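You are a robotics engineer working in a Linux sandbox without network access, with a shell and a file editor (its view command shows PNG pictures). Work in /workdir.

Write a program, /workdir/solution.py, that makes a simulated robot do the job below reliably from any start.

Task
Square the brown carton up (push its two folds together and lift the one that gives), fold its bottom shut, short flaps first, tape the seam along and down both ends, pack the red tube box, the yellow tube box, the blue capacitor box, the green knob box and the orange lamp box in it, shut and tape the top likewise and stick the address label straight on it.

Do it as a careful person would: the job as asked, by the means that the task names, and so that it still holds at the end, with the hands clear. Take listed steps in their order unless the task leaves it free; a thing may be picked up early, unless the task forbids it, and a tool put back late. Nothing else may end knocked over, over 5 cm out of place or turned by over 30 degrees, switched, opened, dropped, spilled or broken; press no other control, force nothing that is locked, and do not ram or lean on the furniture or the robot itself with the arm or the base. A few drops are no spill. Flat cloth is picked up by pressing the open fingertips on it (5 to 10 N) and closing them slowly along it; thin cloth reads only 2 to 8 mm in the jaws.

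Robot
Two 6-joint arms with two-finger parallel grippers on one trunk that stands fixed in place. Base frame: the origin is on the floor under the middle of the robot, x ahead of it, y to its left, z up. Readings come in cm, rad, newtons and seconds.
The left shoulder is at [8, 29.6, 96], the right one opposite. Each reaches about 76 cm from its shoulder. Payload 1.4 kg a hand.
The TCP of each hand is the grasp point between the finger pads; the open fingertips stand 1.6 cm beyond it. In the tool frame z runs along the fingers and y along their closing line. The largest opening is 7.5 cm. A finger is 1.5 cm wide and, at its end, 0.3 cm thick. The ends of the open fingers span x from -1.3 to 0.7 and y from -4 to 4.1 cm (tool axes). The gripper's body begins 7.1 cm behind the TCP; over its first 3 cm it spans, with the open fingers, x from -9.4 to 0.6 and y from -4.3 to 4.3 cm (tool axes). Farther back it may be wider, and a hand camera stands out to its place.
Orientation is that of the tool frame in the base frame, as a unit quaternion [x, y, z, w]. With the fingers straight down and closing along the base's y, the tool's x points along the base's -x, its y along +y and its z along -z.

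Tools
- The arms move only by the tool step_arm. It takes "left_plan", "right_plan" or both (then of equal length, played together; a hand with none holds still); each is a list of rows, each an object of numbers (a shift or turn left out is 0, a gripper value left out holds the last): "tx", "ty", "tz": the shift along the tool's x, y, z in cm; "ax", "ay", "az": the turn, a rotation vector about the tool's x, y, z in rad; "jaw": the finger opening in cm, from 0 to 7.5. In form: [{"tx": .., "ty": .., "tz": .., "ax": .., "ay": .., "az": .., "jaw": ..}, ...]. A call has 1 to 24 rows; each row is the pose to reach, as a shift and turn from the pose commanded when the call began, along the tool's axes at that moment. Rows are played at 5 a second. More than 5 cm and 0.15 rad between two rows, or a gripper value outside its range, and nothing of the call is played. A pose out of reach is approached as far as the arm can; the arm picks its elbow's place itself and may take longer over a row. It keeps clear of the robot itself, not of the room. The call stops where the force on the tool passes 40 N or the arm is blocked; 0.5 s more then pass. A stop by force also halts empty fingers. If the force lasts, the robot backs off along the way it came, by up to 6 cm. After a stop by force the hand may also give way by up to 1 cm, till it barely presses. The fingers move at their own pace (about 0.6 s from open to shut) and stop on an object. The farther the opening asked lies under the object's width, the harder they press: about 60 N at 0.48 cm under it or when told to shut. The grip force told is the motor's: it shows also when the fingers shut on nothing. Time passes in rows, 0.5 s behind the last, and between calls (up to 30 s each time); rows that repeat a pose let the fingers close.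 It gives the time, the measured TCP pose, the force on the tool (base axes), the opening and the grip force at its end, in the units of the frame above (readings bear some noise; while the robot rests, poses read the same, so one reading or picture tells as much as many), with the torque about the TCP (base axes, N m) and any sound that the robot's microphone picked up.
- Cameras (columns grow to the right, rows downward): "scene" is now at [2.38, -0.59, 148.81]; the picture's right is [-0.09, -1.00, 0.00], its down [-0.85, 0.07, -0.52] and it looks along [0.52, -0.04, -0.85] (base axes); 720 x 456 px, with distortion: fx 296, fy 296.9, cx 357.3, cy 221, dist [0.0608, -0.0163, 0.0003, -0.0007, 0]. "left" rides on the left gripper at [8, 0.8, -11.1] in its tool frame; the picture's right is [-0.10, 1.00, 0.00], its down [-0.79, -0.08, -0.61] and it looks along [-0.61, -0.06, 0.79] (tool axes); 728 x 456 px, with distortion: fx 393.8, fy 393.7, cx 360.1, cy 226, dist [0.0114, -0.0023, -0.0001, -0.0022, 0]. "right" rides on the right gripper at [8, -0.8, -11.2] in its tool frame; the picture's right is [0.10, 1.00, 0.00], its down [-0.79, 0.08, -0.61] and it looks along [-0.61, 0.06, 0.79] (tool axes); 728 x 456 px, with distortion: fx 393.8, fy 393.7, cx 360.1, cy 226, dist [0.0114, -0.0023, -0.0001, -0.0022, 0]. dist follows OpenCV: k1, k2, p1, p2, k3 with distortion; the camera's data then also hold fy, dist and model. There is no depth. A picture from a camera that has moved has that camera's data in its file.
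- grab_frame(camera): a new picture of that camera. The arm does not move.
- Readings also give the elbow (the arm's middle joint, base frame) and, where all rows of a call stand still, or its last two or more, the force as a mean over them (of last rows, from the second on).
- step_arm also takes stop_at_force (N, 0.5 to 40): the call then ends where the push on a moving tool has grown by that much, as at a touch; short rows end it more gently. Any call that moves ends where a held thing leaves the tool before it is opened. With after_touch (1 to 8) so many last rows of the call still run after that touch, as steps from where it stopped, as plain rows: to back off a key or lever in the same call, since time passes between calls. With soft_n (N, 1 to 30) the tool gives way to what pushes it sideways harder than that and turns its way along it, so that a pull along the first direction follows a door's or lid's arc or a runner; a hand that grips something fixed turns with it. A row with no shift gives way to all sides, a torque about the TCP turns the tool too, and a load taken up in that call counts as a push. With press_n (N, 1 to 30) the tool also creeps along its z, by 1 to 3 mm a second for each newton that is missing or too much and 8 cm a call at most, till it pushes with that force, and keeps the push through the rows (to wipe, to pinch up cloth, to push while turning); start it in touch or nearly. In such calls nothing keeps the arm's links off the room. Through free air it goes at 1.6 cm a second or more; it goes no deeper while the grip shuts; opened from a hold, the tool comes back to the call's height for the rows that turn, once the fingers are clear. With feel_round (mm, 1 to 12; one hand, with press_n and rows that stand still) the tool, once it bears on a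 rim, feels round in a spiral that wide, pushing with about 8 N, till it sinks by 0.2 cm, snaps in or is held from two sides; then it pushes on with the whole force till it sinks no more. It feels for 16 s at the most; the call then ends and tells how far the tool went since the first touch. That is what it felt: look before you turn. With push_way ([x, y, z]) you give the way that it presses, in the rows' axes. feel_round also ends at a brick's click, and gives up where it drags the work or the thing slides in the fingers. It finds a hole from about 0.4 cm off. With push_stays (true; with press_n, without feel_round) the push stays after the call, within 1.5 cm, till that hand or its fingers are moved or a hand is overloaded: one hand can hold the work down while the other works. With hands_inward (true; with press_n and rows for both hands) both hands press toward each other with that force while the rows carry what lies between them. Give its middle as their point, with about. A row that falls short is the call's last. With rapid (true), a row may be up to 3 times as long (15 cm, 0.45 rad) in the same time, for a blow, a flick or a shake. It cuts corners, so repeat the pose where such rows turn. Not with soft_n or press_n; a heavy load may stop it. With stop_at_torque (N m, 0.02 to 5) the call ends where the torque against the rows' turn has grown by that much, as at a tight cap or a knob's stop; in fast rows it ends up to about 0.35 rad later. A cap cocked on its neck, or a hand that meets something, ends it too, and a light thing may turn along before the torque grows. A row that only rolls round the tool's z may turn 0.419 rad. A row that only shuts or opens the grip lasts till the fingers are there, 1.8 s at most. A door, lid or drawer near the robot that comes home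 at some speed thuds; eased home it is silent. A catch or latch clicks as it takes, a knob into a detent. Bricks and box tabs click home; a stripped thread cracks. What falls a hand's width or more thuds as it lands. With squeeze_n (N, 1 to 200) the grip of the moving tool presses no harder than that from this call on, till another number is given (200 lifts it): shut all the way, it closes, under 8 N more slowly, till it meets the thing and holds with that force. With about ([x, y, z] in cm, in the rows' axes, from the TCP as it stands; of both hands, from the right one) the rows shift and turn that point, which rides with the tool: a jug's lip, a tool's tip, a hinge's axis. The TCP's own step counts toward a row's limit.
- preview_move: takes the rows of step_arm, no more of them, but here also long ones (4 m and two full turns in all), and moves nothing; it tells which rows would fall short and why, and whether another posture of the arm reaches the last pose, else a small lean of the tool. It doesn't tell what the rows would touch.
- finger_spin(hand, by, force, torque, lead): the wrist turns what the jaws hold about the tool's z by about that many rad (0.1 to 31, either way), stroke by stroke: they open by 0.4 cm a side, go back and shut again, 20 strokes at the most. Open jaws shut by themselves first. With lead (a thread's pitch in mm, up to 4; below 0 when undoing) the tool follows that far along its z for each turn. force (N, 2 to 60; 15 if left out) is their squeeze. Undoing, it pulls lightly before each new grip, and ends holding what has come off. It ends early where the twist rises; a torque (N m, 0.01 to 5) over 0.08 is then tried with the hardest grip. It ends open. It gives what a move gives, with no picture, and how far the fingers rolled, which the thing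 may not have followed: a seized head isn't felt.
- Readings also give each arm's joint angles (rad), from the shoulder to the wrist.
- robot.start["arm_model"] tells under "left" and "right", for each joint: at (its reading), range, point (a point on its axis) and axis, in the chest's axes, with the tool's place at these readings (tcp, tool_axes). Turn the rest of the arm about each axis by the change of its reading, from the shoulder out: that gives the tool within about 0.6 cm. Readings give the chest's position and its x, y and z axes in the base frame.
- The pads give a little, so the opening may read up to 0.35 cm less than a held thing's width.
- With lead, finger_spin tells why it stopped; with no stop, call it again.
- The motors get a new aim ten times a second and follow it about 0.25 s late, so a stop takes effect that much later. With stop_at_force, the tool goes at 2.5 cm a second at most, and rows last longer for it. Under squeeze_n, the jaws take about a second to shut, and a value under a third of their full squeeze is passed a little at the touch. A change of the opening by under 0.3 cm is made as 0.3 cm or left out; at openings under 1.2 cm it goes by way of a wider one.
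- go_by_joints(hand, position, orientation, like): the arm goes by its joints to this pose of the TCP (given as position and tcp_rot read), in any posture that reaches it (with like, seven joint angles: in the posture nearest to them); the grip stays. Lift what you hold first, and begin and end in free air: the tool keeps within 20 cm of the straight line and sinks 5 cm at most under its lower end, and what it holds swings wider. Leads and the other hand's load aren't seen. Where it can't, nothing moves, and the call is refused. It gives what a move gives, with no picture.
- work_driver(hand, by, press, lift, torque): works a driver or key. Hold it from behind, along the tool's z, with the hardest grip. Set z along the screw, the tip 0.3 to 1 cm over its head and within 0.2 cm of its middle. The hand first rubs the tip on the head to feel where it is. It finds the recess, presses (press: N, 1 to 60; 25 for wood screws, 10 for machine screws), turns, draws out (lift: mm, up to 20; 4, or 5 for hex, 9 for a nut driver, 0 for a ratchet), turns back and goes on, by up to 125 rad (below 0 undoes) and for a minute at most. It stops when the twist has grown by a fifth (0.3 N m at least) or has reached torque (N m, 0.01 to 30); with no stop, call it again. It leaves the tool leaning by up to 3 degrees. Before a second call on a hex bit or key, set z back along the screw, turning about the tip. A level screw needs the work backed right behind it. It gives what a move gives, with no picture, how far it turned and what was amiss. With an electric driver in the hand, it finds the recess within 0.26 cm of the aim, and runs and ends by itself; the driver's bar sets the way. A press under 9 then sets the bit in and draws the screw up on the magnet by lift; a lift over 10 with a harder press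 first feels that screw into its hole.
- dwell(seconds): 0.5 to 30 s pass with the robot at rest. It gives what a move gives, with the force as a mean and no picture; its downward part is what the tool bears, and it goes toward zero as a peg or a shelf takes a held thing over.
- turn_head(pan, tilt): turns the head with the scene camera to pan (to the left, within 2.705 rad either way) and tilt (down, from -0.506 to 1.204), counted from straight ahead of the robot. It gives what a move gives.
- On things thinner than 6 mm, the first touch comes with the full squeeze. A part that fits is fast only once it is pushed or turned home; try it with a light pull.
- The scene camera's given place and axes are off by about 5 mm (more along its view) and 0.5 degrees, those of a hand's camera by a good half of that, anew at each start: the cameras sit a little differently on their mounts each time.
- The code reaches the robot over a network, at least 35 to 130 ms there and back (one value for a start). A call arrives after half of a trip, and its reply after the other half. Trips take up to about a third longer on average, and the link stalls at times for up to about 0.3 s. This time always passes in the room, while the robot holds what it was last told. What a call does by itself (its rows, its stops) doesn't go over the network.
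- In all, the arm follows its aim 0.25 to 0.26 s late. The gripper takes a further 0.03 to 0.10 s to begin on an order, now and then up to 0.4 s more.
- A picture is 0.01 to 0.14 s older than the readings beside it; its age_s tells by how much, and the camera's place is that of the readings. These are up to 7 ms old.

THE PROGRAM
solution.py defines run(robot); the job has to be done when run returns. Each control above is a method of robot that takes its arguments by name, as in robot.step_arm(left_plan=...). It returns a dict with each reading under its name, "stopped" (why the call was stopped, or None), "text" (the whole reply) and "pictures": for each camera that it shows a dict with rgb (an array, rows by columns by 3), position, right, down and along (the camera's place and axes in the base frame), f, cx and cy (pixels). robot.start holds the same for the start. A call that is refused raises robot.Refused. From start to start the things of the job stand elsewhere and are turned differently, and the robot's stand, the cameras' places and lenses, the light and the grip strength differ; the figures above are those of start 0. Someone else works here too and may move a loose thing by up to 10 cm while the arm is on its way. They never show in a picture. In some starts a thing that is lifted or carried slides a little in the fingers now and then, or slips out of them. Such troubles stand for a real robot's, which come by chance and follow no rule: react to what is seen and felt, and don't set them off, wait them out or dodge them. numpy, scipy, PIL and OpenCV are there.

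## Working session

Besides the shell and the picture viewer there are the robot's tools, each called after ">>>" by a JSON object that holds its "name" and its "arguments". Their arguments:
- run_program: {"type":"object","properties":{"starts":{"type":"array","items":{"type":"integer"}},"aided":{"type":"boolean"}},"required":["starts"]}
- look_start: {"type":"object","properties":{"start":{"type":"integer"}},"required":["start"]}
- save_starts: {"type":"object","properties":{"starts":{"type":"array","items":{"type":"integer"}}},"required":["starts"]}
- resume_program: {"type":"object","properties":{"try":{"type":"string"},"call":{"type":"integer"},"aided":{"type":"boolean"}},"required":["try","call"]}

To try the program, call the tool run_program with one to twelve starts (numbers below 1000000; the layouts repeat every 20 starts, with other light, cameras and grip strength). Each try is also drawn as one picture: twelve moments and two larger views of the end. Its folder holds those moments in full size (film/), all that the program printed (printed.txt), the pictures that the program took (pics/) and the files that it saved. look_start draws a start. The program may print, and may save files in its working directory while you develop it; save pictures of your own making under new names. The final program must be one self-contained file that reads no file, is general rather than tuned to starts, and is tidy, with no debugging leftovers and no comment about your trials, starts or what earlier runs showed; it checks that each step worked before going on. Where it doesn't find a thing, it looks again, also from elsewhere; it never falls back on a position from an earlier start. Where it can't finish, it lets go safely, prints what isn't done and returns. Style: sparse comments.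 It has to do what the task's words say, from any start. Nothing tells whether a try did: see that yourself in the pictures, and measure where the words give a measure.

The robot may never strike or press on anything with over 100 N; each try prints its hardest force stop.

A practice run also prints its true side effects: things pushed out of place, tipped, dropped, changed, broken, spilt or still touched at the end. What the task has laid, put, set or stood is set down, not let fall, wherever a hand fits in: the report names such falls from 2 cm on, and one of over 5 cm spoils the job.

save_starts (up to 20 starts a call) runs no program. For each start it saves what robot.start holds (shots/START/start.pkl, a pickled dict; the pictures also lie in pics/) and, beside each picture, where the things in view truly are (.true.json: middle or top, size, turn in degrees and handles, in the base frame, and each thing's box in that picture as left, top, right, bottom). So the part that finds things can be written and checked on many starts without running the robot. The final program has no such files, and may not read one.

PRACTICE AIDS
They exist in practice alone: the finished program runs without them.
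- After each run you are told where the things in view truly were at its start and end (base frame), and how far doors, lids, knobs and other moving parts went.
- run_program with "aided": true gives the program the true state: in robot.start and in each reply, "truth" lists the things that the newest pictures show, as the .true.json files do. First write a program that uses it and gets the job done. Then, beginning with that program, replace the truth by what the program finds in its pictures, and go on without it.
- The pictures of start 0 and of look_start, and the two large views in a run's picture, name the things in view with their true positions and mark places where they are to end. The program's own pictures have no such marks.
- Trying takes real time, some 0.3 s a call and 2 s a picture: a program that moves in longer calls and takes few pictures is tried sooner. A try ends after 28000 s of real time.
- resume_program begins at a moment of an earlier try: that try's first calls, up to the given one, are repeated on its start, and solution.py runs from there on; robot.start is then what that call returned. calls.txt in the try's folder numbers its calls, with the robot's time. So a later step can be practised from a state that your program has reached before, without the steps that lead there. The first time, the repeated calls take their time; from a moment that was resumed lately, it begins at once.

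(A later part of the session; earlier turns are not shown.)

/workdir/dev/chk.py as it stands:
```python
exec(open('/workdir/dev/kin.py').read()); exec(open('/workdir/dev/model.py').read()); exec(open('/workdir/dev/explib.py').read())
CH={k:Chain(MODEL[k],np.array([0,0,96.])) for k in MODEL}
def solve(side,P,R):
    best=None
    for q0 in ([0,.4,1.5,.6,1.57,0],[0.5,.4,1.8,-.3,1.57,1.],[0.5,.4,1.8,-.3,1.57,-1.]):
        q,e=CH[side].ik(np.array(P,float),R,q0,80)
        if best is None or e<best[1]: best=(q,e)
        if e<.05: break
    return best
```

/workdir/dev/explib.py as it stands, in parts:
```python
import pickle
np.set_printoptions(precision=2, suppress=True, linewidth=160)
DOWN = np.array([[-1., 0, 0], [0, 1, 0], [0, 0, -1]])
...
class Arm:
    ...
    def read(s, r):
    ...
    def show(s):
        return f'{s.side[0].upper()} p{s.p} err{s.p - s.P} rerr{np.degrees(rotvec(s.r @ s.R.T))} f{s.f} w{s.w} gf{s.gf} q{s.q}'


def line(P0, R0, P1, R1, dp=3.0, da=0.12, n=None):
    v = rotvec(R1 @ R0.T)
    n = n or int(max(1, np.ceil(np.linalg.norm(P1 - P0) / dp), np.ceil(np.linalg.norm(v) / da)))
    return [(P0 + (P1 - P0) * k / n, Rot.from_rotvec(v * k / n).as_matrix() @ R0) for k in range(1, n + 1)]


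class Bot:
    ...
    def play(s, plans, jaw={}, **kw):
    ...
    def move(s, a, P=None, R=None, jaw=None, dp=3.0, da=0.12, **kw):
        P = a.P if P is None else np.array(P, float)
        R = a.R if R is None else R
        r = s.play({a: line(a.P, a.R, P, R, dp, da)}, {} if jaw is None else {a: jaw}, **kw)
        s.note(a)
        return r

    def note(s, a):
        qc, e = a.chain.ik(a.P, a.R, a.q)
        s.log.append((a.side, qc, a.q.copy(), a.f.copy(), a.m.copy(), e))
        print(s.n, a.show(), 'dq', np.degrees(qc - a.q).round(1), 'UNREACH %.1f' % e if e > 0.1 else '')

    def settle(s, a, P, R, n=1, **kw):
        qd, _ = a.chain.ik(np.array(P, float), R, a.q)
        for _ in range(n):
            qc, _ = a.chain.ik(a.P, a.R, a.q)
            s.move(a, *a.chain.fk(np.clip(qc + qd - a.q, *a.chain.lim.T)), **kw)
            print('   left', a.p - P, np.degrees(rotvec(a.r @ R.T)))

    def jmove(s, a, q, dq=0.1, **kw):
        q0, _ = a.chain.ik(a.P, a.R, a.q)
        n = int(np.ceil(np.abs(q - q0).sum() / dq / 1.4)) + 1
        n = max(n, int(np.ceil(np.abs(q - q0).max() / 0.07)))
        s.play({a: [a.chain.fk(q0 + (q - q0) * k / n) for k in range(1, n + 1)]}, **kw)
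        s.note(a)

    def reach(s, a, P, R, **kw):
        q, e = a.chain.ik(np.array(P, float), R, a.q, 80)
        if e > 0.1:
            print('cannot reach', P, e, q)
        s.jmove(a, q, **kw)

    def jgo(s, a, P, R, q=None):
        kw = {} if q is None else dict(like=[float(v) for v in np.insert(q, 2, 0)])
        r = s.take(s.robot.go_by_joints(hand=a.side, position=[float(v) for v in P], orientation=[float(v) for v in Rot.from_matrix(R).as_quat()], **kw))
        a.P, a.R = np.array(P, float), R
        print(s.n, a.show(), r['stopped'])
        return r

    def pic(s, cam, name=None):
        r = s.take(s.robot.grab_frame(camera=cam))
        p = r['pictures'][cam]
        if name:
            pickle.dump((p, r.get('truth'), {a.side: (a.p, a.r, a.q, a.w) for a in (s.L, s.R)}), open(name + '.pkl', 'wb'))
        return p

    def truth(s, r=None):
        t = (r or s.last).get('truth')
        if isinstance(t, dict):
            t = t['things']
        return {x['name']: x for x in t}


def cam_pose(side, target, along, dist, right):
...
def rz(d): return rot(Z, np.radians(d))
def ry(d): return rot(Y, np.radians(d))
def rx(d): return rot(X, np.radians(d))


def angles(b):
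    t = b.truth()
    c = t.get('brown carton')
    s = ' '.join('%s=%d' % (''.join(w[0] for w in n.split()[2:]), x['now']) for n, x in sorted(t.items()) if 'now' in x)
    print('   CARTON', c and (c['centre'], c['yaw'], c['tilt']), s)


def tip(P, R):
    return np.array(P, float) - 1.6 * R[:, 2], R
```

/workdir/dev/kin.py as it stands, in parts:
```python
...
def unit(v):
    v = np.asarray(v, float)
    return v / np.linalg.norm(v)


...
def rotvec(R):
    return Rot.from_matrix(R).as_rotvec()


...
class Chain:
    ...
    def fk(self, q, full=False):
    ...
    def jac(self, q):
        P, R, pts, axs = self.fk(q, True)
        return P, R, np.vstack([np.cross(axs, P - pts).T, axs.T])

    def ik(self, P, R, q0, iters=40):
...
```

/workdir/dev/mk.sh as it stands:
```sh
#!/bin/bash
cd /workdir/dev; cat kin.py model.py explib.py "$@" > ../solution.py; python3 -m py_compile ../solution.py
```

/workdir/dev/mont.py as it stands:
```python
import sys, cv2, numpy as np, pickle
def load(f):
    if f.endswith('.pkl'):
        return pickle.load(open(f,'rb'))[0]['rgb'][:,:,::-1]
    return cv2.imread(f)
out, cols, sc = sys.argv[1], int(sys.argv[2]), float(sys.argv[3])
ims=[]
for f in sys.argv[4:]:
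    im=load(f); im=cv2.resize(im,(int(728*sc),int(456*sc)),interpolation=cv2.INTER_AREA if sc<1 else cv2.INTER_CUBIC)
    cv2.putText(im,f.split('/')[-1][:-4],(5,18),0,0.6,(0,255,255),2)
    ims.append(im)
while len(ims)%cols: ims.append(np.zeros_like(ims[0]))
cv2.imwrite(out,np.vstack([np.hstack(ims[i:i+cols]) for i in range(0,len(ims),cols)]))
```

View /workdir/tmp/a.png

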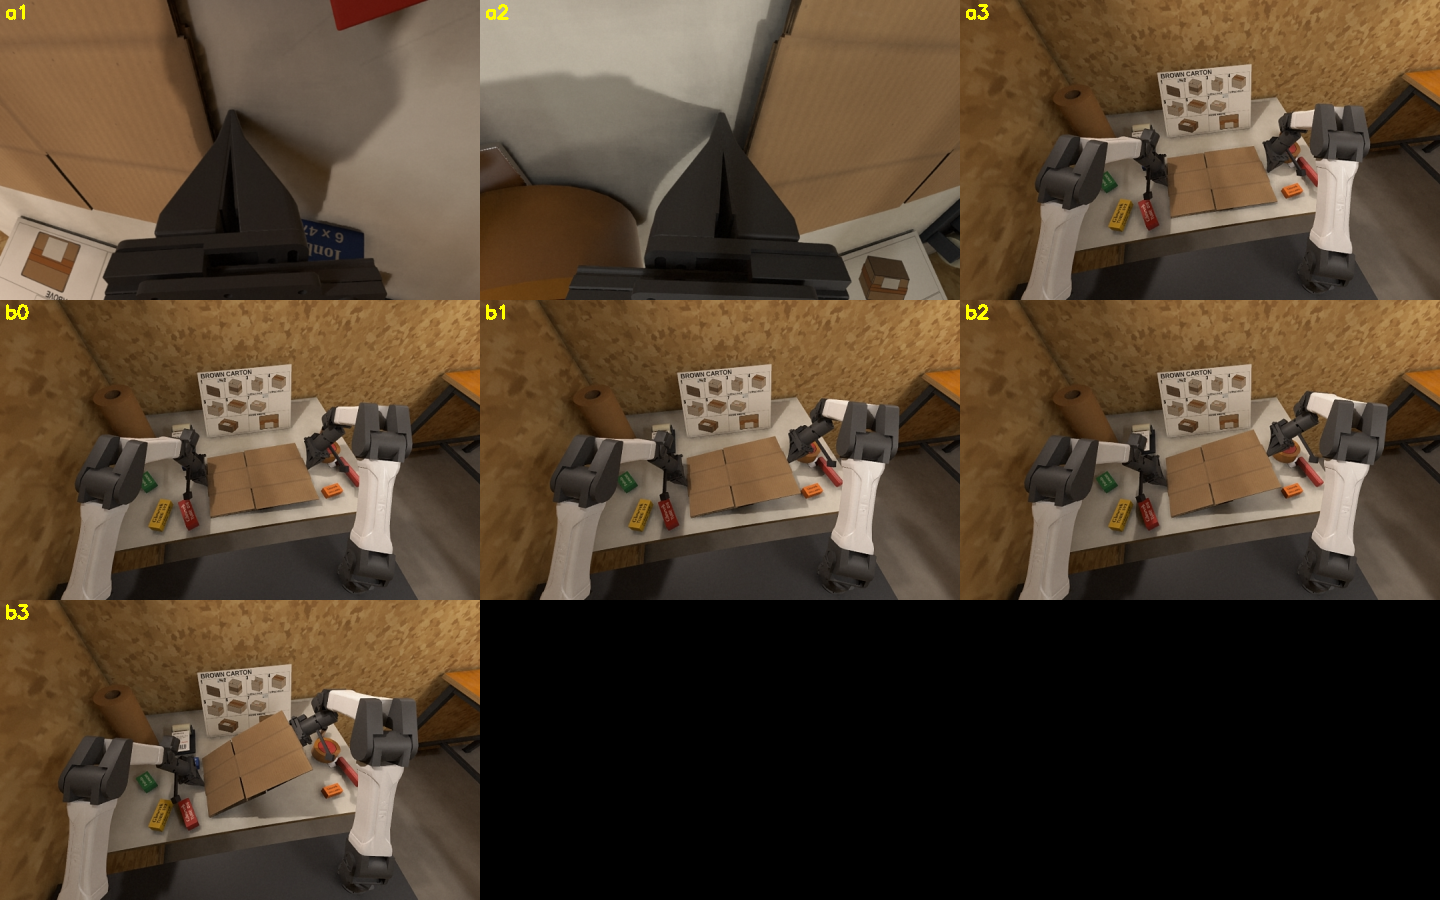

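```bash
cd /workdir/dev && python3 - <<'EOF'
s=open('explib.py').read()
s=s.replace("import pickle\n","import pickle, builtins\n_log = open('log.txt', 'w')\ndef print(*a):\n    builtins.print(*a, file=_log, flush=True)\n",1) if '_log' not in s else s
s=s.replace("'%s=%d' %","'%s=%.1f' %")
s=s.replace("""        return f'{s.side[0].upper()} p{s.p} err{s.p - s.P} rerr{np.degrees(rotvec(s.r @ s.R.T))} f{s.f} w{s.w} gf{s.gf} q{s.q}'""",
"""        return f'{s.side[0].upper()} tip{(s.p + 1.6 * s.r[:, 2]).round(1)} e{(s.p - s.P).round(1)} f{s.f.round(0)} w{s.w:.1f}'""")
open('explib.py','w').write(s)
s=open('chk.py').read()
s=s.replace("exec(open('/workdir/dev/explib.py').read())","exec(open('/workdir/dev/explib.py').read().replace(\"open('log.txt', 'w')\",'None'))")
open('chk.py','w').write(s)
EOF
cat > e5.py <<'EOF'
def run(robot):
    b = Bot(robot)
    L, R = b.L, b.R
    A, B = np.array([43., 6.3, 74.3]), np.array([43., -17.7, 74.3])
    C = B + [0, -17, 0.6]
    RL, RR = rx(-40) @ DOWN, rx(33) @ DOWN
    b.reach(L, *tip(A + [0, 1.8, 4], RL), jaw={L: 0})
    b.reach(R, *tip(C + [0, -1.8, 4], RR), jaw={R: 0})
    for a, P, Q in ((L, A + [0, 1.8, 0], RL), (R, C + [0, -1.8, -0.6], RR)):
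        b.settle(a, *tip(P + [0, 0, 4], Q))
        b.move(a, a.P - [0, 0, 5.2], dp=1)
    b.play({L: line(L.P, L.R, L.P + [0, -2.8, 0.0], L.R, 0.5), R: line(R.P, R.R, R.P + [0, 2.8, 0.3], R.R, 0.5)})
    for i in range(7):
        b.note(L); b.note(R)
        b.pic('scene', 'b%d' % i); angles(b)
        if b.truth().get('brown carton left wall', {'now': 0})['now'] > 20: break
        r = b.play({L: line(L.P, L.R, L.P + [0, -1, 0.], L.R, 0.25), R: line(R.P, R.R, R.P + [0, 1, 0.], R.R, 0.25)})
        if r['stopped']: break
    b.note(L); b.note(R)
    b.pic('scene', 'c0'); angles(b)
    b.pic('left', 'c1'); b.pic('right', 'c2')
EOF
./mk.sh e5.py
```

```text
(no output)
```

>>> {"name": "run_program", "arguments": {"starts": [14], "aided": true}}

```text
start 14: the program ran to its end; ended at 29 s after 25 calls; force stops 0; side effects: order carton is still touched; order carton right is still touched; picture: runs/007_start14/film.png
truly, at the start (base frame, cm): brown carton middle [44.0, -5.7, 74.2], turned -90.0 degrees; red tube box middle [32.7, 13.3, 76.0], turned -71.0 degrees; brown carton inside top [39.5, -5.7, 82.8], turned -90.0 degrees; yellow tube box middle [33.9, 22.8, 76.0], turned -108.0 degrees; blue capacitor box middle [54.8, 12.5, 75.5], turned -1.0 degrees; green knob box middle [48.7, 29.9, 75.6], turned -57.0 degrees; orange lamp box middle [33.5, -41.7, 75.5], turned -170.0 degrees; address label middle [63.5, 15.8, 81.5], turned -90.0 degrees; brown carton front bottom flap middle [34.6, -5.7, 74.2], turned to 0.0 degrees (shut 90.0, open 0.0); brown carton left bottom flap middle [35.0, -2.2, 74.9], turned to 0.0 degrees (shut 90.0, open 0.0); brown carton back bottom flap middle [34.6, -22.7, 75.2], turned to 0.0 degrees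 (shut 90.0, open 0.0); brown carton left wall middle [44.0, -2.2, 74.9], turned to 2.0 degrees (shut 90.0, open 0.0); brown carton back wall middle [44.0, -22.7, 75.2], turned to 178.0 degrees (shut 90.0, open 0.0); brown carton front top flap middle [53.4, -5.7, 74.2], turned to 0.0 degrees (shut 90.0, open 0.0); brown carton left top flap middle [53.0, -2.2, 74.9], turned to 0.0 degrees (shut 90.0, open 0.0); brown carton back top flap middle [53.4, -22.7, 75.2], turned to 0.0 degrees (shut 90.0, open 0.0)
truly, at the end (base frame, cm): brown carton middle [43.7, -5.7, 74.2], turned -89.0 degrees; red tube box middle [32.7, 13.3, 76.0], turned -71.0 degrees; brown carton inside top [39.2, -5.8, 82.9], turned -89.0 degrees; yellow tube box middle [33.9, 22.8, 76.0], turned -108.0 degrees; blue capacitor box middle [54.8, 12.5, 75.5], turned -1.0 degrees; green knob box middle [48.7, 29.9, 75.6], turned -57.0 degrees; orange lamp box middle [33.5, -41.7, 75.5], turned -170.0 degrees; address label middle [63.5, 15.8, 81.5], turned -90.0 degrees; brown carton right wall middle [43.9, -26.3, 74.5], turned to 2.0 degrees (shut 90.0, open 0.0); brown carton left wall middle [43.7, -2.2, 74.9], turned to 2.0 degrees (shut 90.0, open 0.0); brown carton back wall middle [43.9, -22.7, 75.1], turned to 178.0 degrees (shut 90.0, open 0.0); brown carton right bottom flap middle [34.9, -26.3, 74.5], turned to -0.0 degrees (shut 90.0, open 0.0); brown carton left top flap middle [52.6, -2.1, 74.9], turned to 0.0 degrees (shut 90.0, open 0.0); brown carton left bottom flap middle [34.7, -2.3, 74.9], turned to 0.0 degrees (shut 90.0, open 0.0); red tape gun middle [48.5, -47.7, 76.9], turned 5.0 degrees; brown carton back top flap middle [53.3, -22.6, 75.1], turned to 0.0 degrees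 (shut 90.0, open 0.0)
truly, parts that move: brown carton front bottom flap turns from 90 (shut) to 0 (open) degrees: 0 at the start, 0 to 0 on the way, -0 at the end; brown carton left bottom flap turns from 90 (shut) to 0 (open) degrees: 0 at the start, 0 to 0 on the way, 0 at the end; brown carton back bottom flap turns from 90 (shut) to 0 (open) degrees: 0 at the start, 0 to 0 on the way, 0 at the end; brown carton left wall turns from 90 (shut) to 0 (open) degrees: 2 at the start, 2 to 2 on the way, 2 at the end; brown carton back wall turns from 90 (shut) to 0 (open) degrees: 178 at the start, 178 to 178 on the way, 178 at the end; brown carton front top flap turns from 90 (shut) to 0 (open) degrees: 0 at the start, 0 to 0 on the way, -0 at the end; brown carton left top flap turns from 90 (shut) to 0 (open) degrees: 0 at the start, 0 to 0 on the way, 0 at the end; brown carton back top flap turns from 90 (shut) to 0 (open) degrees: 0 at the start, 0 to 0 on the way, 0 at the end
```

```bash
cd /workdir; D=$(ls -d runs/* | tail -1); cat $D/log.txt | tail -28; python3 dev/mont.py tmp/a.png 3 0.66 $D/c?.pkl
```

```text
5 L tip[43.   8.  74.2] e[ 0.4 -0.2  1.9] f[-4.  2.  8.] w0.0 dq [ 0.1  2.3  0.3 -2.   0.7 -0.6] 
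6 R tip[ 42.8 -36.5  78.5] e[-0.7 -0.   0.6] f[-8.  5.  2.] w0.0 dq [-0.1  1.6 -1.5 -0.6 -1.3 -0.6] 
   left [-0.23  0.    0.2 ] [-0.37  0.33  0.1 ]
7 R tip[ 43.3 -36.   74.7] e[-0.2  0.4  2. ] f[-7.  4.  6.] w0.0 dq [-0.1  2.6 -0.5 -2.5  0.9 -0. ] 
8 L tip[43.1  7.3 74.2] e[0.5 1.9 1.9] f[-7. 11. 12.] w0.0 dq [ 2.9  2.8 -0.6 -3.5  1.2  1.2] 
8 R tip[ 44.2 -34.8  74.1] e[ 0.6 -1.1  1.1] f[ 7. -8.  5.] w0.0 dq [ 1.3  0.9  1.5 -1.6  0.1  0.8] 
   CARTON ([44.0, -5.7, 74.2], -90.0, 0) bbf=0.0 btf=0.0 bw=178.0 fbf=0.0 lbf=0.0 ltf=0.0 lw=2.0
10 L tip[43.4  6.5 74.1] e[0.8 2.  1.9] f[-6. 14. 13.] w0.0 dq [ 3.1  2.9 -0.7 -2.9  0.9  1. ] 
10 R tip[ 44.2 -34.7  74.1] e[ 0.6 -1.9  1.1] f[  6. -10.   6.] w0.0 dq [ 2.   1.1  1.8 -1.5 -0.9  1. ] 
   CARTON ([44.0, -5.7, 74.2], -90.0, 0) bbf=0.0 btf=0.0 bw=178.0 fbf=0.0 lbf=0.0 ltf=0.0 lw=2.0
12 L tip[43.4  6.2 74.1] e[0.8 2.8 1.9] f[-8. 14. 12.] w0.0 dq [ 3.8  3.2 -0.9 -4.   0.4  1.8] 
12 R tip[ 44.2 -34.6  74.1] e[ 0.7 -2.8  1.1] f[  5. -12.   6.] w0.0 dq [ 2.7  1.3  2.  -1.6 -2.5  1.2] 
   CARTON ([43.9, -5.7, 74.2], -90.0, 0) bbf=0.0 btf=0.0 bw=178.0 fbf=0.0 lbf=0.0 ltf=0.0 lw=2.0
14 L tip[43.4  6.1 74.1] e[0.8 3.7 1.9] f[-8. 18. 14.] w0.0 dq [ 4.7  3.6 -0.9 -5.9 -0.6  2.3] 
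14 R tip[ 44.2 -34.5  74.1] e[ 0.7 -3.7  1.1] f[  5. -13.   8.] w0.0 dq [ 3.5  1.5  2.1 -1.7 -3.8  1.5] 
   CARTON ([43.8, -5.7, 74.2], -90.0, 0) bbf=0.0 btf=0.0 bw=178.0 fbf=0.0 lbf=0.0 ltf=0.0 lw=2.0
16 L tip[43.4  6.1 74.1] e[0.8 4.6 1.9] f[-10.  22.  16.] w0.0 dq [ 5.5  3.9 -1.2 -7.3 -1.2  3. ] 
16 R tip[ 44.3 -34.4  74. ] e[ 0.7 -4.6  1.1] f[  4. -16.   9.] w0.0 dq [ 4.1  1.8  2.3 -2.  -5.5  1.9] 
   CARTON ([43.7, -5.7, 74.2], -89.0, 0) bbf=0.0 btf=0.0 bw=178.0 fbf=-0.0 lbf=0.0 ltf=0.0 lw=2.0
18 L tip[43.4  6.  74.1] e[0.8 5.5 2. ] f[-10.  24.  18.] w0.0 dq [ 6.1  4.4 -1.3 -9.3 -2.3  4. ] 
18 R tip[ 44.3 -34.4  74. ] e[ 0.7 -5.5  1.1] f[  3. -18.  10.] w0.0 dq [ 4.7  2.1  2.3 -2.1 -7.3  2.6] 
   CARTON ([43.7, -5.7, 74.2], -89.0, 0) bbf=0.0 btf=0.0 bw=178.0 fbf=-0.0 lbf=0.0 ltf=0.0 lw=2.0
20 L tip[43.4  5.9 74.1] e[0.8 6.4 1.9] f[-11.  28.  21.] w0.0 dq [  6.8   4.8  -1.2 -11.3  -3.2   4.6] 
20 R tip[ 44.3 -34.3  74. ] e[ 0.7 -6.4  1.1] f[  3. -19.  11.] w0.0 dq [ 5.4  2.6  2.1 -2.  -9.1  3.1] 
   CARTON ([43.7, -5.7, 74.2], -89.0, 0) bbf=0.0 btf=0.0 bw=178.0 ftf=-0.0 lbf=0.0 ltf=0.0 lw=2.0
22 L tip[43.4  5.9 74.1] e[0.8 7.2 2. ] f[-11.  31.  22.] w0.0 dq [  7.5   5.2  -1.4 -12.8  -4.2   5.1] 
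22 R tip[ 44.3 -34.2  74. ] e[ 0.8 -7.3  1.1] f[  1. -22.  11.] w0.0 dq [  5.9   2.8   2.3  -2.4 -11.    3.7] 
   CARTON ([43.7, -5.7, 74.2], -89.0, 0) bbf=0.0 btf=0.0 bw=178.0 ftf=-0.0 lbf=0.0 ltf=0.0 lw=2.0
```

View /workdir/tmp/a.png

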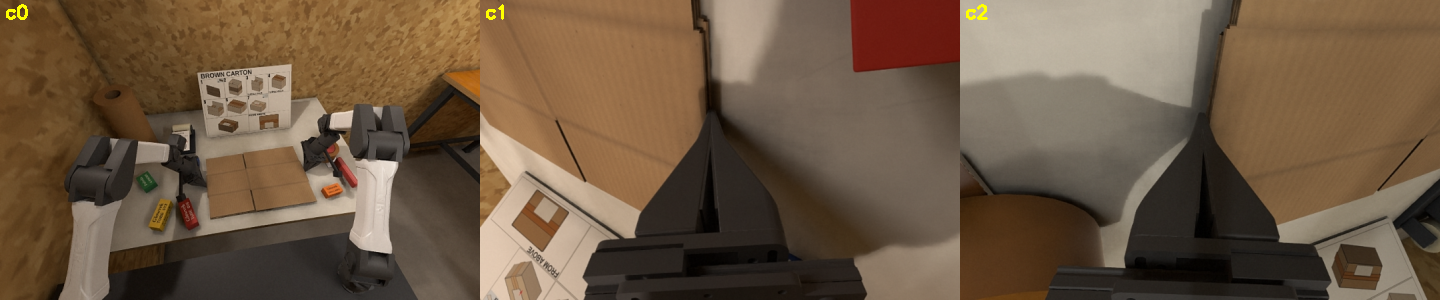

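```bash
cd /workdir/dev && cat > e6.py <<'EOF'
def wall(b):
    b.pic('left')
    t = b.truth()
    for n in ('left', 'right'):
        if 'brown carton %s wall' % n in t: return t['brown carton %s wall' % n]['now']
    return 0

def run(robot):
    b = Bot(robot)
    L, R = b.L, b.R
    Q = ry(-25) @ DOWN
    b.reach(R, *tip([46, -38, 84], Q), jaw={R: 0})
    b.move(R, *tip([46, -39, 76], Q))
    b.move(R, *tip([57, -50, 76], Q), dp=1.5)
    b.move(R, *tip([50, -44, 86], Q))
    A, B = np.array([43., 6.3, 74.3]), np.array([43., -17.7, 74.3])
    C = B + [0, -17, 0.6]
    RL, RR = rx(-45) @ DOWN, rx(55) @ DOWN
    b.reach(L, *tip(A + [0, 1.8, 4], RL), jaw={L: 0})
    b.reach(R, *tip(C + [0, -1.8, 4], RR), jaw={R: 0})
    for a, P, Q in ((L, A + [0, 1.8, 0], RL), (R, C + [0, -1.8, -0.6], RR)):
        b.settle(a, *tip(P + [0, 0, 4], Q))
        b.move(a, a.P - [0, 0, 4.8], dp=1)
    z0 = R.p[2]
    b.move(L, L.P + [0, -2.8, 0.3], dp=0.5)
    b.move(L, L.P + [0, 0, -1], dp=0.5)
    base = R.p.copy()
    for k, h in enumerate((0.3, 0.6, 0.9)):
        b.move(R, base + [0, -0.5, h + 1.5], RR)
        b.settle(R, base + [0, -0.5, h], RR, 3)
        P0 = R.P.copy()
        b.move(R, P0 + [0, 3.0, 0], dp=0.5)
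        print('height', R.p[2] - z0)
        for i in range(3):
            qc, _ = R.chain.ik(R.P, R.R, R.q)
            J = R.chain.jac(R.q)[2]
            F = np.array([0, 6., 0])
            tau = J[:3].T @ F / 100 + J[3:].T @ np.cross(1.6 * R.r[:, 2], F) / 100
            b.jmove(R, qc + tau / np.array([80, 80, 80, 10, 10, 10.]), dq=0.02)
            b.note(L)
            w = wall(b)
            print('WALL', w, b.truth().get('brown carton', {}).get('tilt'))
            if w > 5: break
        b.pic('right', 'a%d' % k)
        if w > 5: break
        b.move(R, P0, RR, dp=0.7)
    b.pic('scene', 'c0'); angles(b)
    b.pic('left', 'c1')
EOF
./mk.sh e6.py
```

```text
(no output)
```

>>> {"name": "run_program", "arguments": {"starts": [14], "aided": true}}

```text
start 14: the program ran to its end; ended at 77 s after 54 calls; force stops 1, the hardest at 51 N; side effects: order gun was pushed out of place; order carton is still touched; picture: runs/008_start14/film.png
truly, at the start (base frame, cm): brown carton middle [44.0, -5.7, 74.2], turned -90.0 degrees; red tube box middle [32.7, 13.3, 76.0], turned -71.0 degrees; brown carton inside top [39.5, -5.7, 82.8], turned -90.0 degrees; yellow tube box middle [33.9, 22.8, 76.0], turned -108.0 degrees; blue capacitor box middle [54.8, 12.5, 75.5], turned -1.0 degrees; green knob box middle [48.7, 29.9, 75.6], turned -57.0 degrees; orange lamp box middle [33.5, -41.7, 75.5], turned -170.0 degrees; address label middle [63.5, 15.8, 81.5], turned -90.0 degrees; brown carton front bottom flap middle [34.6, -5.7, 74.2], turned to 0.0 degrees (shut 90.0, open 0.0); brown carton left bottom flap middle [35.0, -2.2, 74.9], turned to 0.0 degrees (shut 90.0, open 0.0); brown carton back bottom flap middle [34.6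, -22.7, 75.2], turned to 0.0 degrees (shut 90.0, open 0.0); brown carton left wall middle [44.0, -2.2, 74.9], turned to 2.0 degrees (shut 90.0, open 0.0); brown carton back wall middle [44.0, -22.7, 75.2], turned to 178.0 degrees (shut 90.0, open 0.0); brown carton front top flap middle [53.4, -5.7, 74.2], turned to 0.0 degrees (shut 90.0, open 0.0); brown carton left top flap middle [53.0, -2.2, 74.9], turned to 0.0 degrees (shut 90.0, open 0.0); brown carton back top flap middle [53.4, -22.7, 75.2], turned to 0.0 degrees (shut 90.0, open 0.0)
truly, at the end (base frame, cm): brown carton middle [39.1, -6.2, 74.2], turned -85.0 degrees; red tube box middle [32.7, 13.3, 76.0], turned -71.0 degrees; brown carton inside top [34.7, -6.6, 82.8], turned -85.0 degrees; yellow tube box middle [33.9, 22.8, 76.0], turned -108.0 degrees; blue capacitor box middle [54.8, 12.5, 75.5], turned -1.0 degrees; green knob box middle [48.7, 29.9, 75.6], turned -57.0 degrees; orange lamp box middle [33.5, -41.7, 75.5], turned -170.0 degrees; address label middle [63.5, 15.8, 81.5], turned -90.0 degrees; brown carton left top flap middle [47.8, -2.0, 74.9], turned to 0.0 degrees (shut 90.0, open 0.0); brown carton left wall middle [38.8, -2.7, 74.9], turned to 2.0 degrees (shut 90.0, open 0.0); brown carton right top flap middle [49.9, -25.9, 74.5], turned to -0.0 degrees (shut 90.0, open 0.0); brown carton right wall middle [40.9, -26.7, 74.5], turned to 2.0 degrees (shut 90.0, open 0.0); brown carton front top flap middle [48.5, -5.4, 74.2], turned to 0.0 degrees (shut 90.0, open 0.0); brown carton back top flap middle [50.0, -22.4, 75.2], turned to 0.0 degrees (shut 90.0, open 0.0); brown carton back wall middle [40.6, -23.2, 75.2], turned to 178.0 degrees (shut 90.0, open 0.0); brown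 carton left bottom flap middle [29.9, -3.5, 74.9], turned to 0.0 degrees (shut 90.0, open 0.0)
truly, parts that move: brown carton front bottom flap turns from 90 (shut) to 0 (open) degrees: 0 at the start, 0 to 0 on the way, 0 at the end; brown carton left bottom flap turns from 90 (shut) to 0 (open) degrees: 0 at the start, 0 to 0 on the way, 0 at the end; brown carton back bottom flap turns from 90 (shut) to 0 (open) degrees: 0 at the start, 0 to 0 on the way, 0 at the end; brown carton left wall turns from 90 (shut) to 0 (open) degrees: 2 at the start, 2 to 2 on the way, 2 at the end; brown carton back wall turns from 90 (shut) to 0 (open) degrees: 178 at the start, 178 to 178 on the way, 178 at the end; brown carton front top flap turns from 90 (shut) to 0 (open) degrees: 0 at the start, 0 to 0 on the way, 0 at the end; brown carton left top flap turns from 90 (shut) to 0 (open) degrees: 0 at the start, 0 to 0 on the way, 0 at the end; brown carton back top flap turns from 90 (shut) to 0 (open) degrees: 0 at the start, 0 to 0 on the way, 0 at the end
```

```bash
cd /workdir; D=$(ls -d runs/* | tail -1); cat $D/log.txt | tail -n +9 | grep -v left; python3 dev/mont.py tmp/a.png 3 0.66 $D/[ac]?.pkl
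```

```text
9 L tip[42.8  8.  74.2] e[ 0.2 -0.2  1.5] f[-3.  1.  6.] w0.0 dq [-0.   2.   0.1 -1.8  0.3 -0.7] 
10 R tip[ 43.3 -36.7  77.7] e[-0.1 -0.   0.3] f[-10.   8.   2.] w0.0 dq [-0.4  1.5 -1.4  1.1 -1.4 -1.1] 
11 R tip[ 44.3 -37.2  75.3] e[ 0.9 -0.5  2.7] f[-8.  4.  8.] w0.0 dq [-0.3  3.9  0.  -1.3 -0.8 -0.6] 
12 L tip[43.   6.8 74.2] e[0.4 1.4 1.2] f[-6.  6.  5.] w0.0 dq [ 2.2  1.8 -0.5 -2.2  0.9  1.3] 
13 L tip[43.2  6.3 74.2] e[0.6 1.  2.2] f[-8.  6.  9.] w0.0 dq [ 1.8  3.  -0.4 -2.7  1.3  0.7] 
14 R tip[ 44.5 -37.3  75.5] e[ 0.2  0.4 -1.6] f[-5.  5.  3.] w0.0 dq [-0.5  3.  -8.7  1.6  0.6 -0.3] UNREACH 3.8
15 R tip[ 46.5 -38.6  74.2] e[-1.4  1.7  0.2] f[-12.   8.   7.] w0.0 dq [ -0.7   4.6 -11.3   3.4   1.3  -0.9] 
16 R tip[ 46.8 -38.7  74.2] e[-1.4  2.1  0.8] f[-7.  7.  7.] w0.0 dq [ -0.9   5.1 -11.6   2.4   1.8  -1.3] 
17 R tip[ 46.8 -38.7  74.1] e[-1.3  2.3  1.1] f[-3.  3.  7.] w0.0 dq [ -1.1   5.5 -11.7   2.3   2.4  -1.8] 
18 R tip[ 46.9 -38.3  74.1] e[-1.2 -0.3  1.1] f[  5. -13.   8.] w0.0 dq [ 2.1  2.2 -4.4 -0.6  2.7 -1.3] 
height -1.1600000000000108
19 R tip[ 47.  -37.8  74.2] e[-0.6 -2.4  0.4] f[ -1. -11.  10.] w0.0 dq [ 3.2  2.9 -4.4  3.2 -0.7 -1.2] 
19 L tip[43.2  6.2 74.2] e[0.6 0.9 2.1] f[-6.  8. 10.] w0.0 dq [ 1.8  2.8 -0.3 -2.4  1.6  0.5] 
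WALL 2.0 0
21 R tip[ 47.6 -34.7  74.3] e[ 0.5 -1.8 -0.5] f[-6. -2.  5.] w0.0 dq [ 1.7  2.9 -4.5  6.7 -1.1 -0.6] 
21 L tip[43.2  6.2 74.2] e[0.6 0.9 2.1] f[-6.  8. 11.] w0.0 dq [ 1.8  2.7 -0.3 -2.4  1.7  0.5] 
WALL 2.0 0
23 R tip[ 47.7 -34.3  74.3] e[ 0.8 -3.6 -1.4] f[  2. -12.   5.] w0.0 dq [ 3.2  2.7 -3.7  8.8 -3.9  0.1] 
23 L tip[43.2  6.2 74.2] e[0.6 0.9 2.1] f[-6.  8. 10.] w0.0 dq [ 1.8  2.7 -0.3 -2.5  1.7  0.4] 
WALL 2.0 0
26 R tip[ 48.5 -34.7  74.6] e[0.5 6.2 1.5] f[-9.  6.  6.] w0.0 dq [-5.6  4.2 -7.6 -1.   6.3 -1.7] UNREACH 4.5
27 R tip[ 43.2 -34.2  74.8] e[-1.2  3.6 -2.6] f[  5. -14.  -4.] w0.0 dq [ -3.   13.4 -31.7  19.4   2.9  -3.5] UNREACH 3.9
28 R tip[ 44.5 -34.9  74.2] e[-6.7 10.2  1.6] f[-3. -3.  7.] w0.0 dq [ -5.4  20.5 -46.7  14.9   6.  -10.2] 
29 R tip[ 44.6 -35.3  73.9] e[-4.  11.6  6.4] f[-14.  10.  21.] w0.0 dq [ -6.5  23.5 -43.6  11.9  11.7 -13.7] 
30 R tip[ 44.6 -35.5  73.7] e[-1.5 12.8  9.2] f[-13.  13.  26.] w0.0 dq [ -7.8  25.6 -42.   10.2  17.1 -13.9] 
31 R tip[ 44.6 -35.   73.7] e[-1.5 10.3  9.2] f[ -1. -10.  29.] w0.0 dq [ -4.6  17.8 -26.2   2.9  18.5 -13.3] 
height -1.710000000000008
32 R tip[ 44.6 -34.8  73.7] e[-1.1  7.7  8.8] f[ -6. -13.  30.] w0.0 dq [ -3.2  18.3 -25.7   5.7  15.4 -12.8] 
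32 L tip[43.5  6.3 74.1] e[0.9 1.  2.1] f[-4.  8.  9.] w0.0 dq [ 2.1  2.6 -0.  -2.   1.8  0.3] 
WALL 2.0 0
34 R tip[ 44.6 -34.6  73.7] e[-0.6  5.3  8.3] f[-10. -15.  29.] w0.0 dq [ -1.6  18.5 -25.    8.3  12.3 -12.1] 
34 L tip[43.6  6.3 74.1] e[0.9 1.  2.1] f[-4.  7.  8.] w0.0 dq [ 2.1  2.5 -0.  -2.   1.8  0.3] 
WALL 2.0 0
36 R tip[ 44.7 -34.4  73.8] e[-0.1  3.   7.7] f[-11. -20.  28.] w0.0 dq [ -0.2  18.7 -23.9  10.7   9.2 -11.5] 
36 L tip[43.6  6.3 74.1] e[1.  1.  2.1] f[-4.  8. 10.] w0.0 dq [ 2.   2.5 -0.  -2.   1.8  0.3] 
WALL 2.0 0
STOPPED stopped in row 12 (right hand): the force on the tool passed its limit at 51 N (the readings are from after the stop); the commanded pose is now the measured one
39 R tip[ 50.2 -37.2  74.4] e[0. 0. 0.] f[ 1. -0.  3.] w0.0 dq [-0.  -0.1  0.2 -0.2  0.   0. ] 
40 R tip[ 48.1 -36.8  74.6] e[ 3.7  0.9 -3.2] f[11. -7. -3.] w0.0 dq [-1.2 -5.1  3.8  1.2  7.2 -1.6] UNREACH 4.1
41 R tip[ 47.9 -38.4  74.4] e[ 3.1  2.6 -1.9] f[11. -4. -2.] w0.0 dq [-1.9 -4.   2.   5.8  9.2 -3.5] 
42 R tip[ 47.9 -38.7  74.3] e[ 3.2  3.5 -1.2] f[2. 3. 2.] w0.0 dq [-2.4 -2.8  0.4  5.8 10.8 -5. ] 
43 R tip[ 47.9 -39.7  74.3] e[ 3.4  3.4 -0.5] f[-6.  8.  4.] w0.0 dq [-2.4 -1.6 -0.1  5.6 10.7 -5.3] 
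44 R tip[ 48.1 -39.3  74.3] e[ 3.5  0.8 -0.4] f[ 9. -9.  4.] w0.0 dq [-0.  -2.1  2.5  5.7  8.6 -3.9] 
height -0.9300000000000068
45 R tip[ 48.2 -38.5  74.4] e[ 4.  -1.1 -1.2] f[-3. -4.  6.] w0.0 dq [ 0.7 -1.3  2.7  9.1  4.4 -3.3] 
45 L tip[43.6  6.3 74.3] e[1.  1.  2.2] f[ 0. -0.  1.] w0.0 dq [ 2.2  2.5  0.  -2.   2.2  0.2] 
WALL 2.0 0
47 R tip[ 48.3 -35.   74.8] e[ 4.5 -0.3 -1.9] f[-6.  3.  2.] w0.0 dq [-0.7 -1.8  3.3 10.4  3.8 -2.4] 
47 L tip[43.6  6.3 74.3] e[1.  1.  2.2] f[0. 1. 0.] w0.0 dq [ 2.2  2.5  0.  -2.   2.2  0.2] 
WALL 2.0 0
49 R tip[ 48.1 -34.3  75. ] e[ 4.4 -2.  -2.7] f[-4. -2.  2.] w0.0 dq [ 0.6 -1.7  3.7 12.4  1.  -2. ] 
49 L tip[43.6  6.3 74.3] e[1.  1.  2.2] f[-1.  2.  0.] w0.0 dq [ 2.2  2.5  0.  -2.   2.2  0.2] 
WALL 2.0 0
52 R tip[ 48.1 -36.3  74.6] e[ 3.7  6.7 -0.3] f[-1.  1.  2.] w0.0 dq [-7.6  1.6 -6.   0.9  8.  -5.3] UNREACH 5.9
   CARTON ([39.1, -6.2, 74.2], -85.0, 0) btf=0.0 bw=178.0 ftf=0.0 lbf=0.0 ltf=0.0 lw=2.0 rtf=-0.0 rw=2.0
```

View /workdir/tmp/a.png

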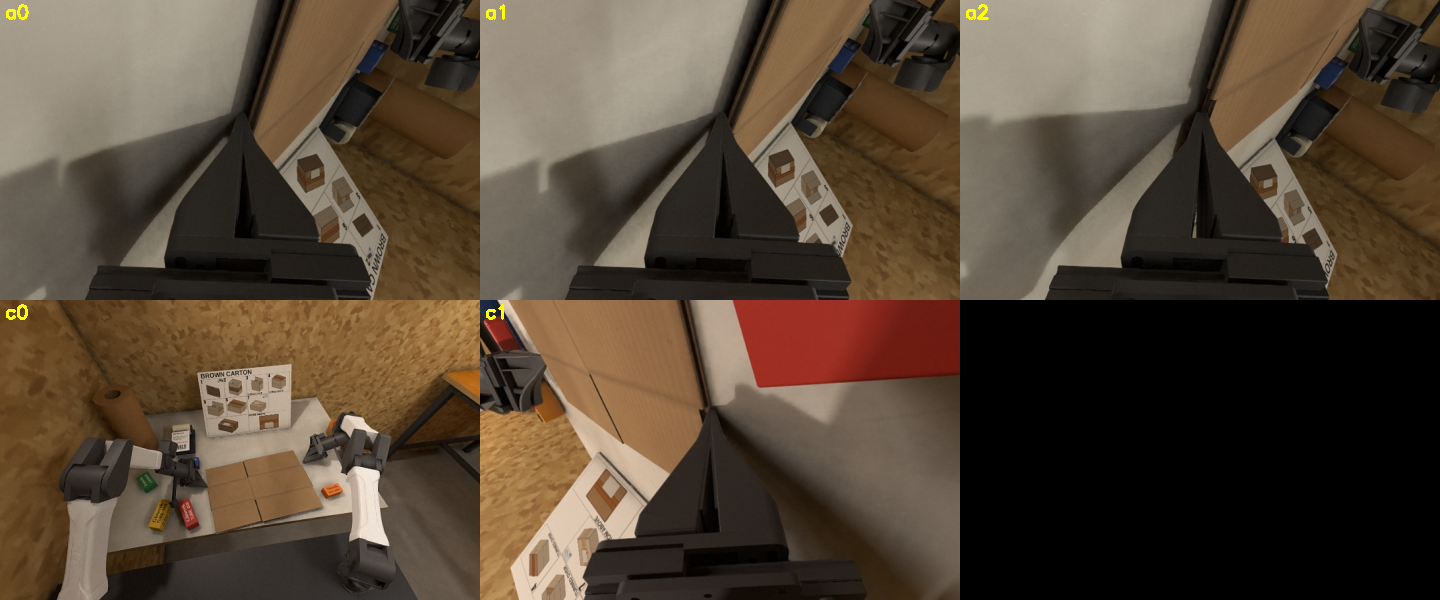

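```bash
cd /workdir/dev && cat > e7.py <<'EOF'
def run(robot):
    b = Bot(robot)
    L, R = b.L, b.R
    rng = np.random.default_rng(1)
    rec = []
    home = np.array([0.0, 0.1, 1.6, 1.2, 1.57, 0])
    for a in (L, R):
        b.jgo(a, *a.chain.fk(home))
    for a in (L, R):
        g = 1 if a is L else -1
        qs = []
        while len(qs) < 26:
            tgt = np.array([49, -9, 75]) + rng.uniform(-1, 1, 3) * [6, 10, 0]
            al = unit([rng.uniform(-0.2, 1.5), rng.uniform(-1.3, 0.6) * g, -1])
            P, Q = cam_pose(a.side, tgt, al, rng.uniform(26, 40), rz(rng.uniform(-100, 100)) @ Y)
            q, e = a.chain.ik(P, Q, home, 60)
            lim = a.chain.lim
            if e < 0.1 and P[2] > 84 and 28 < P[0] < 58 and P[1] * g > -12 and q[2] > 0.7 and np.all(q > lim[:, 0] + 0.15) and np.all(q < lim[:, 1] - 0.15) and abs(q[4] - 1.57) < 1:
                qs.append(q)
        q = home
        while qs:
            i = int(np.argmin([np.abs(x - q).sum() for x in qs]))
            q = qs.pop(i)
            b.jmove(a, q, dq=0.12)
            p = b.pic(a.side)
            rec.append((a.side, q, a.q.copy(), a.p.copy(), a.r.copy(), a.f.copy(), a.m.copy(), p))
        b.jmove(a, home)
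    rec.append(b.pic('scene'))
    pickle.dump(rec, open('rec.pkl', 'wb'))
EOF
./mk.sh e7.py
```

```text
(no output)
```

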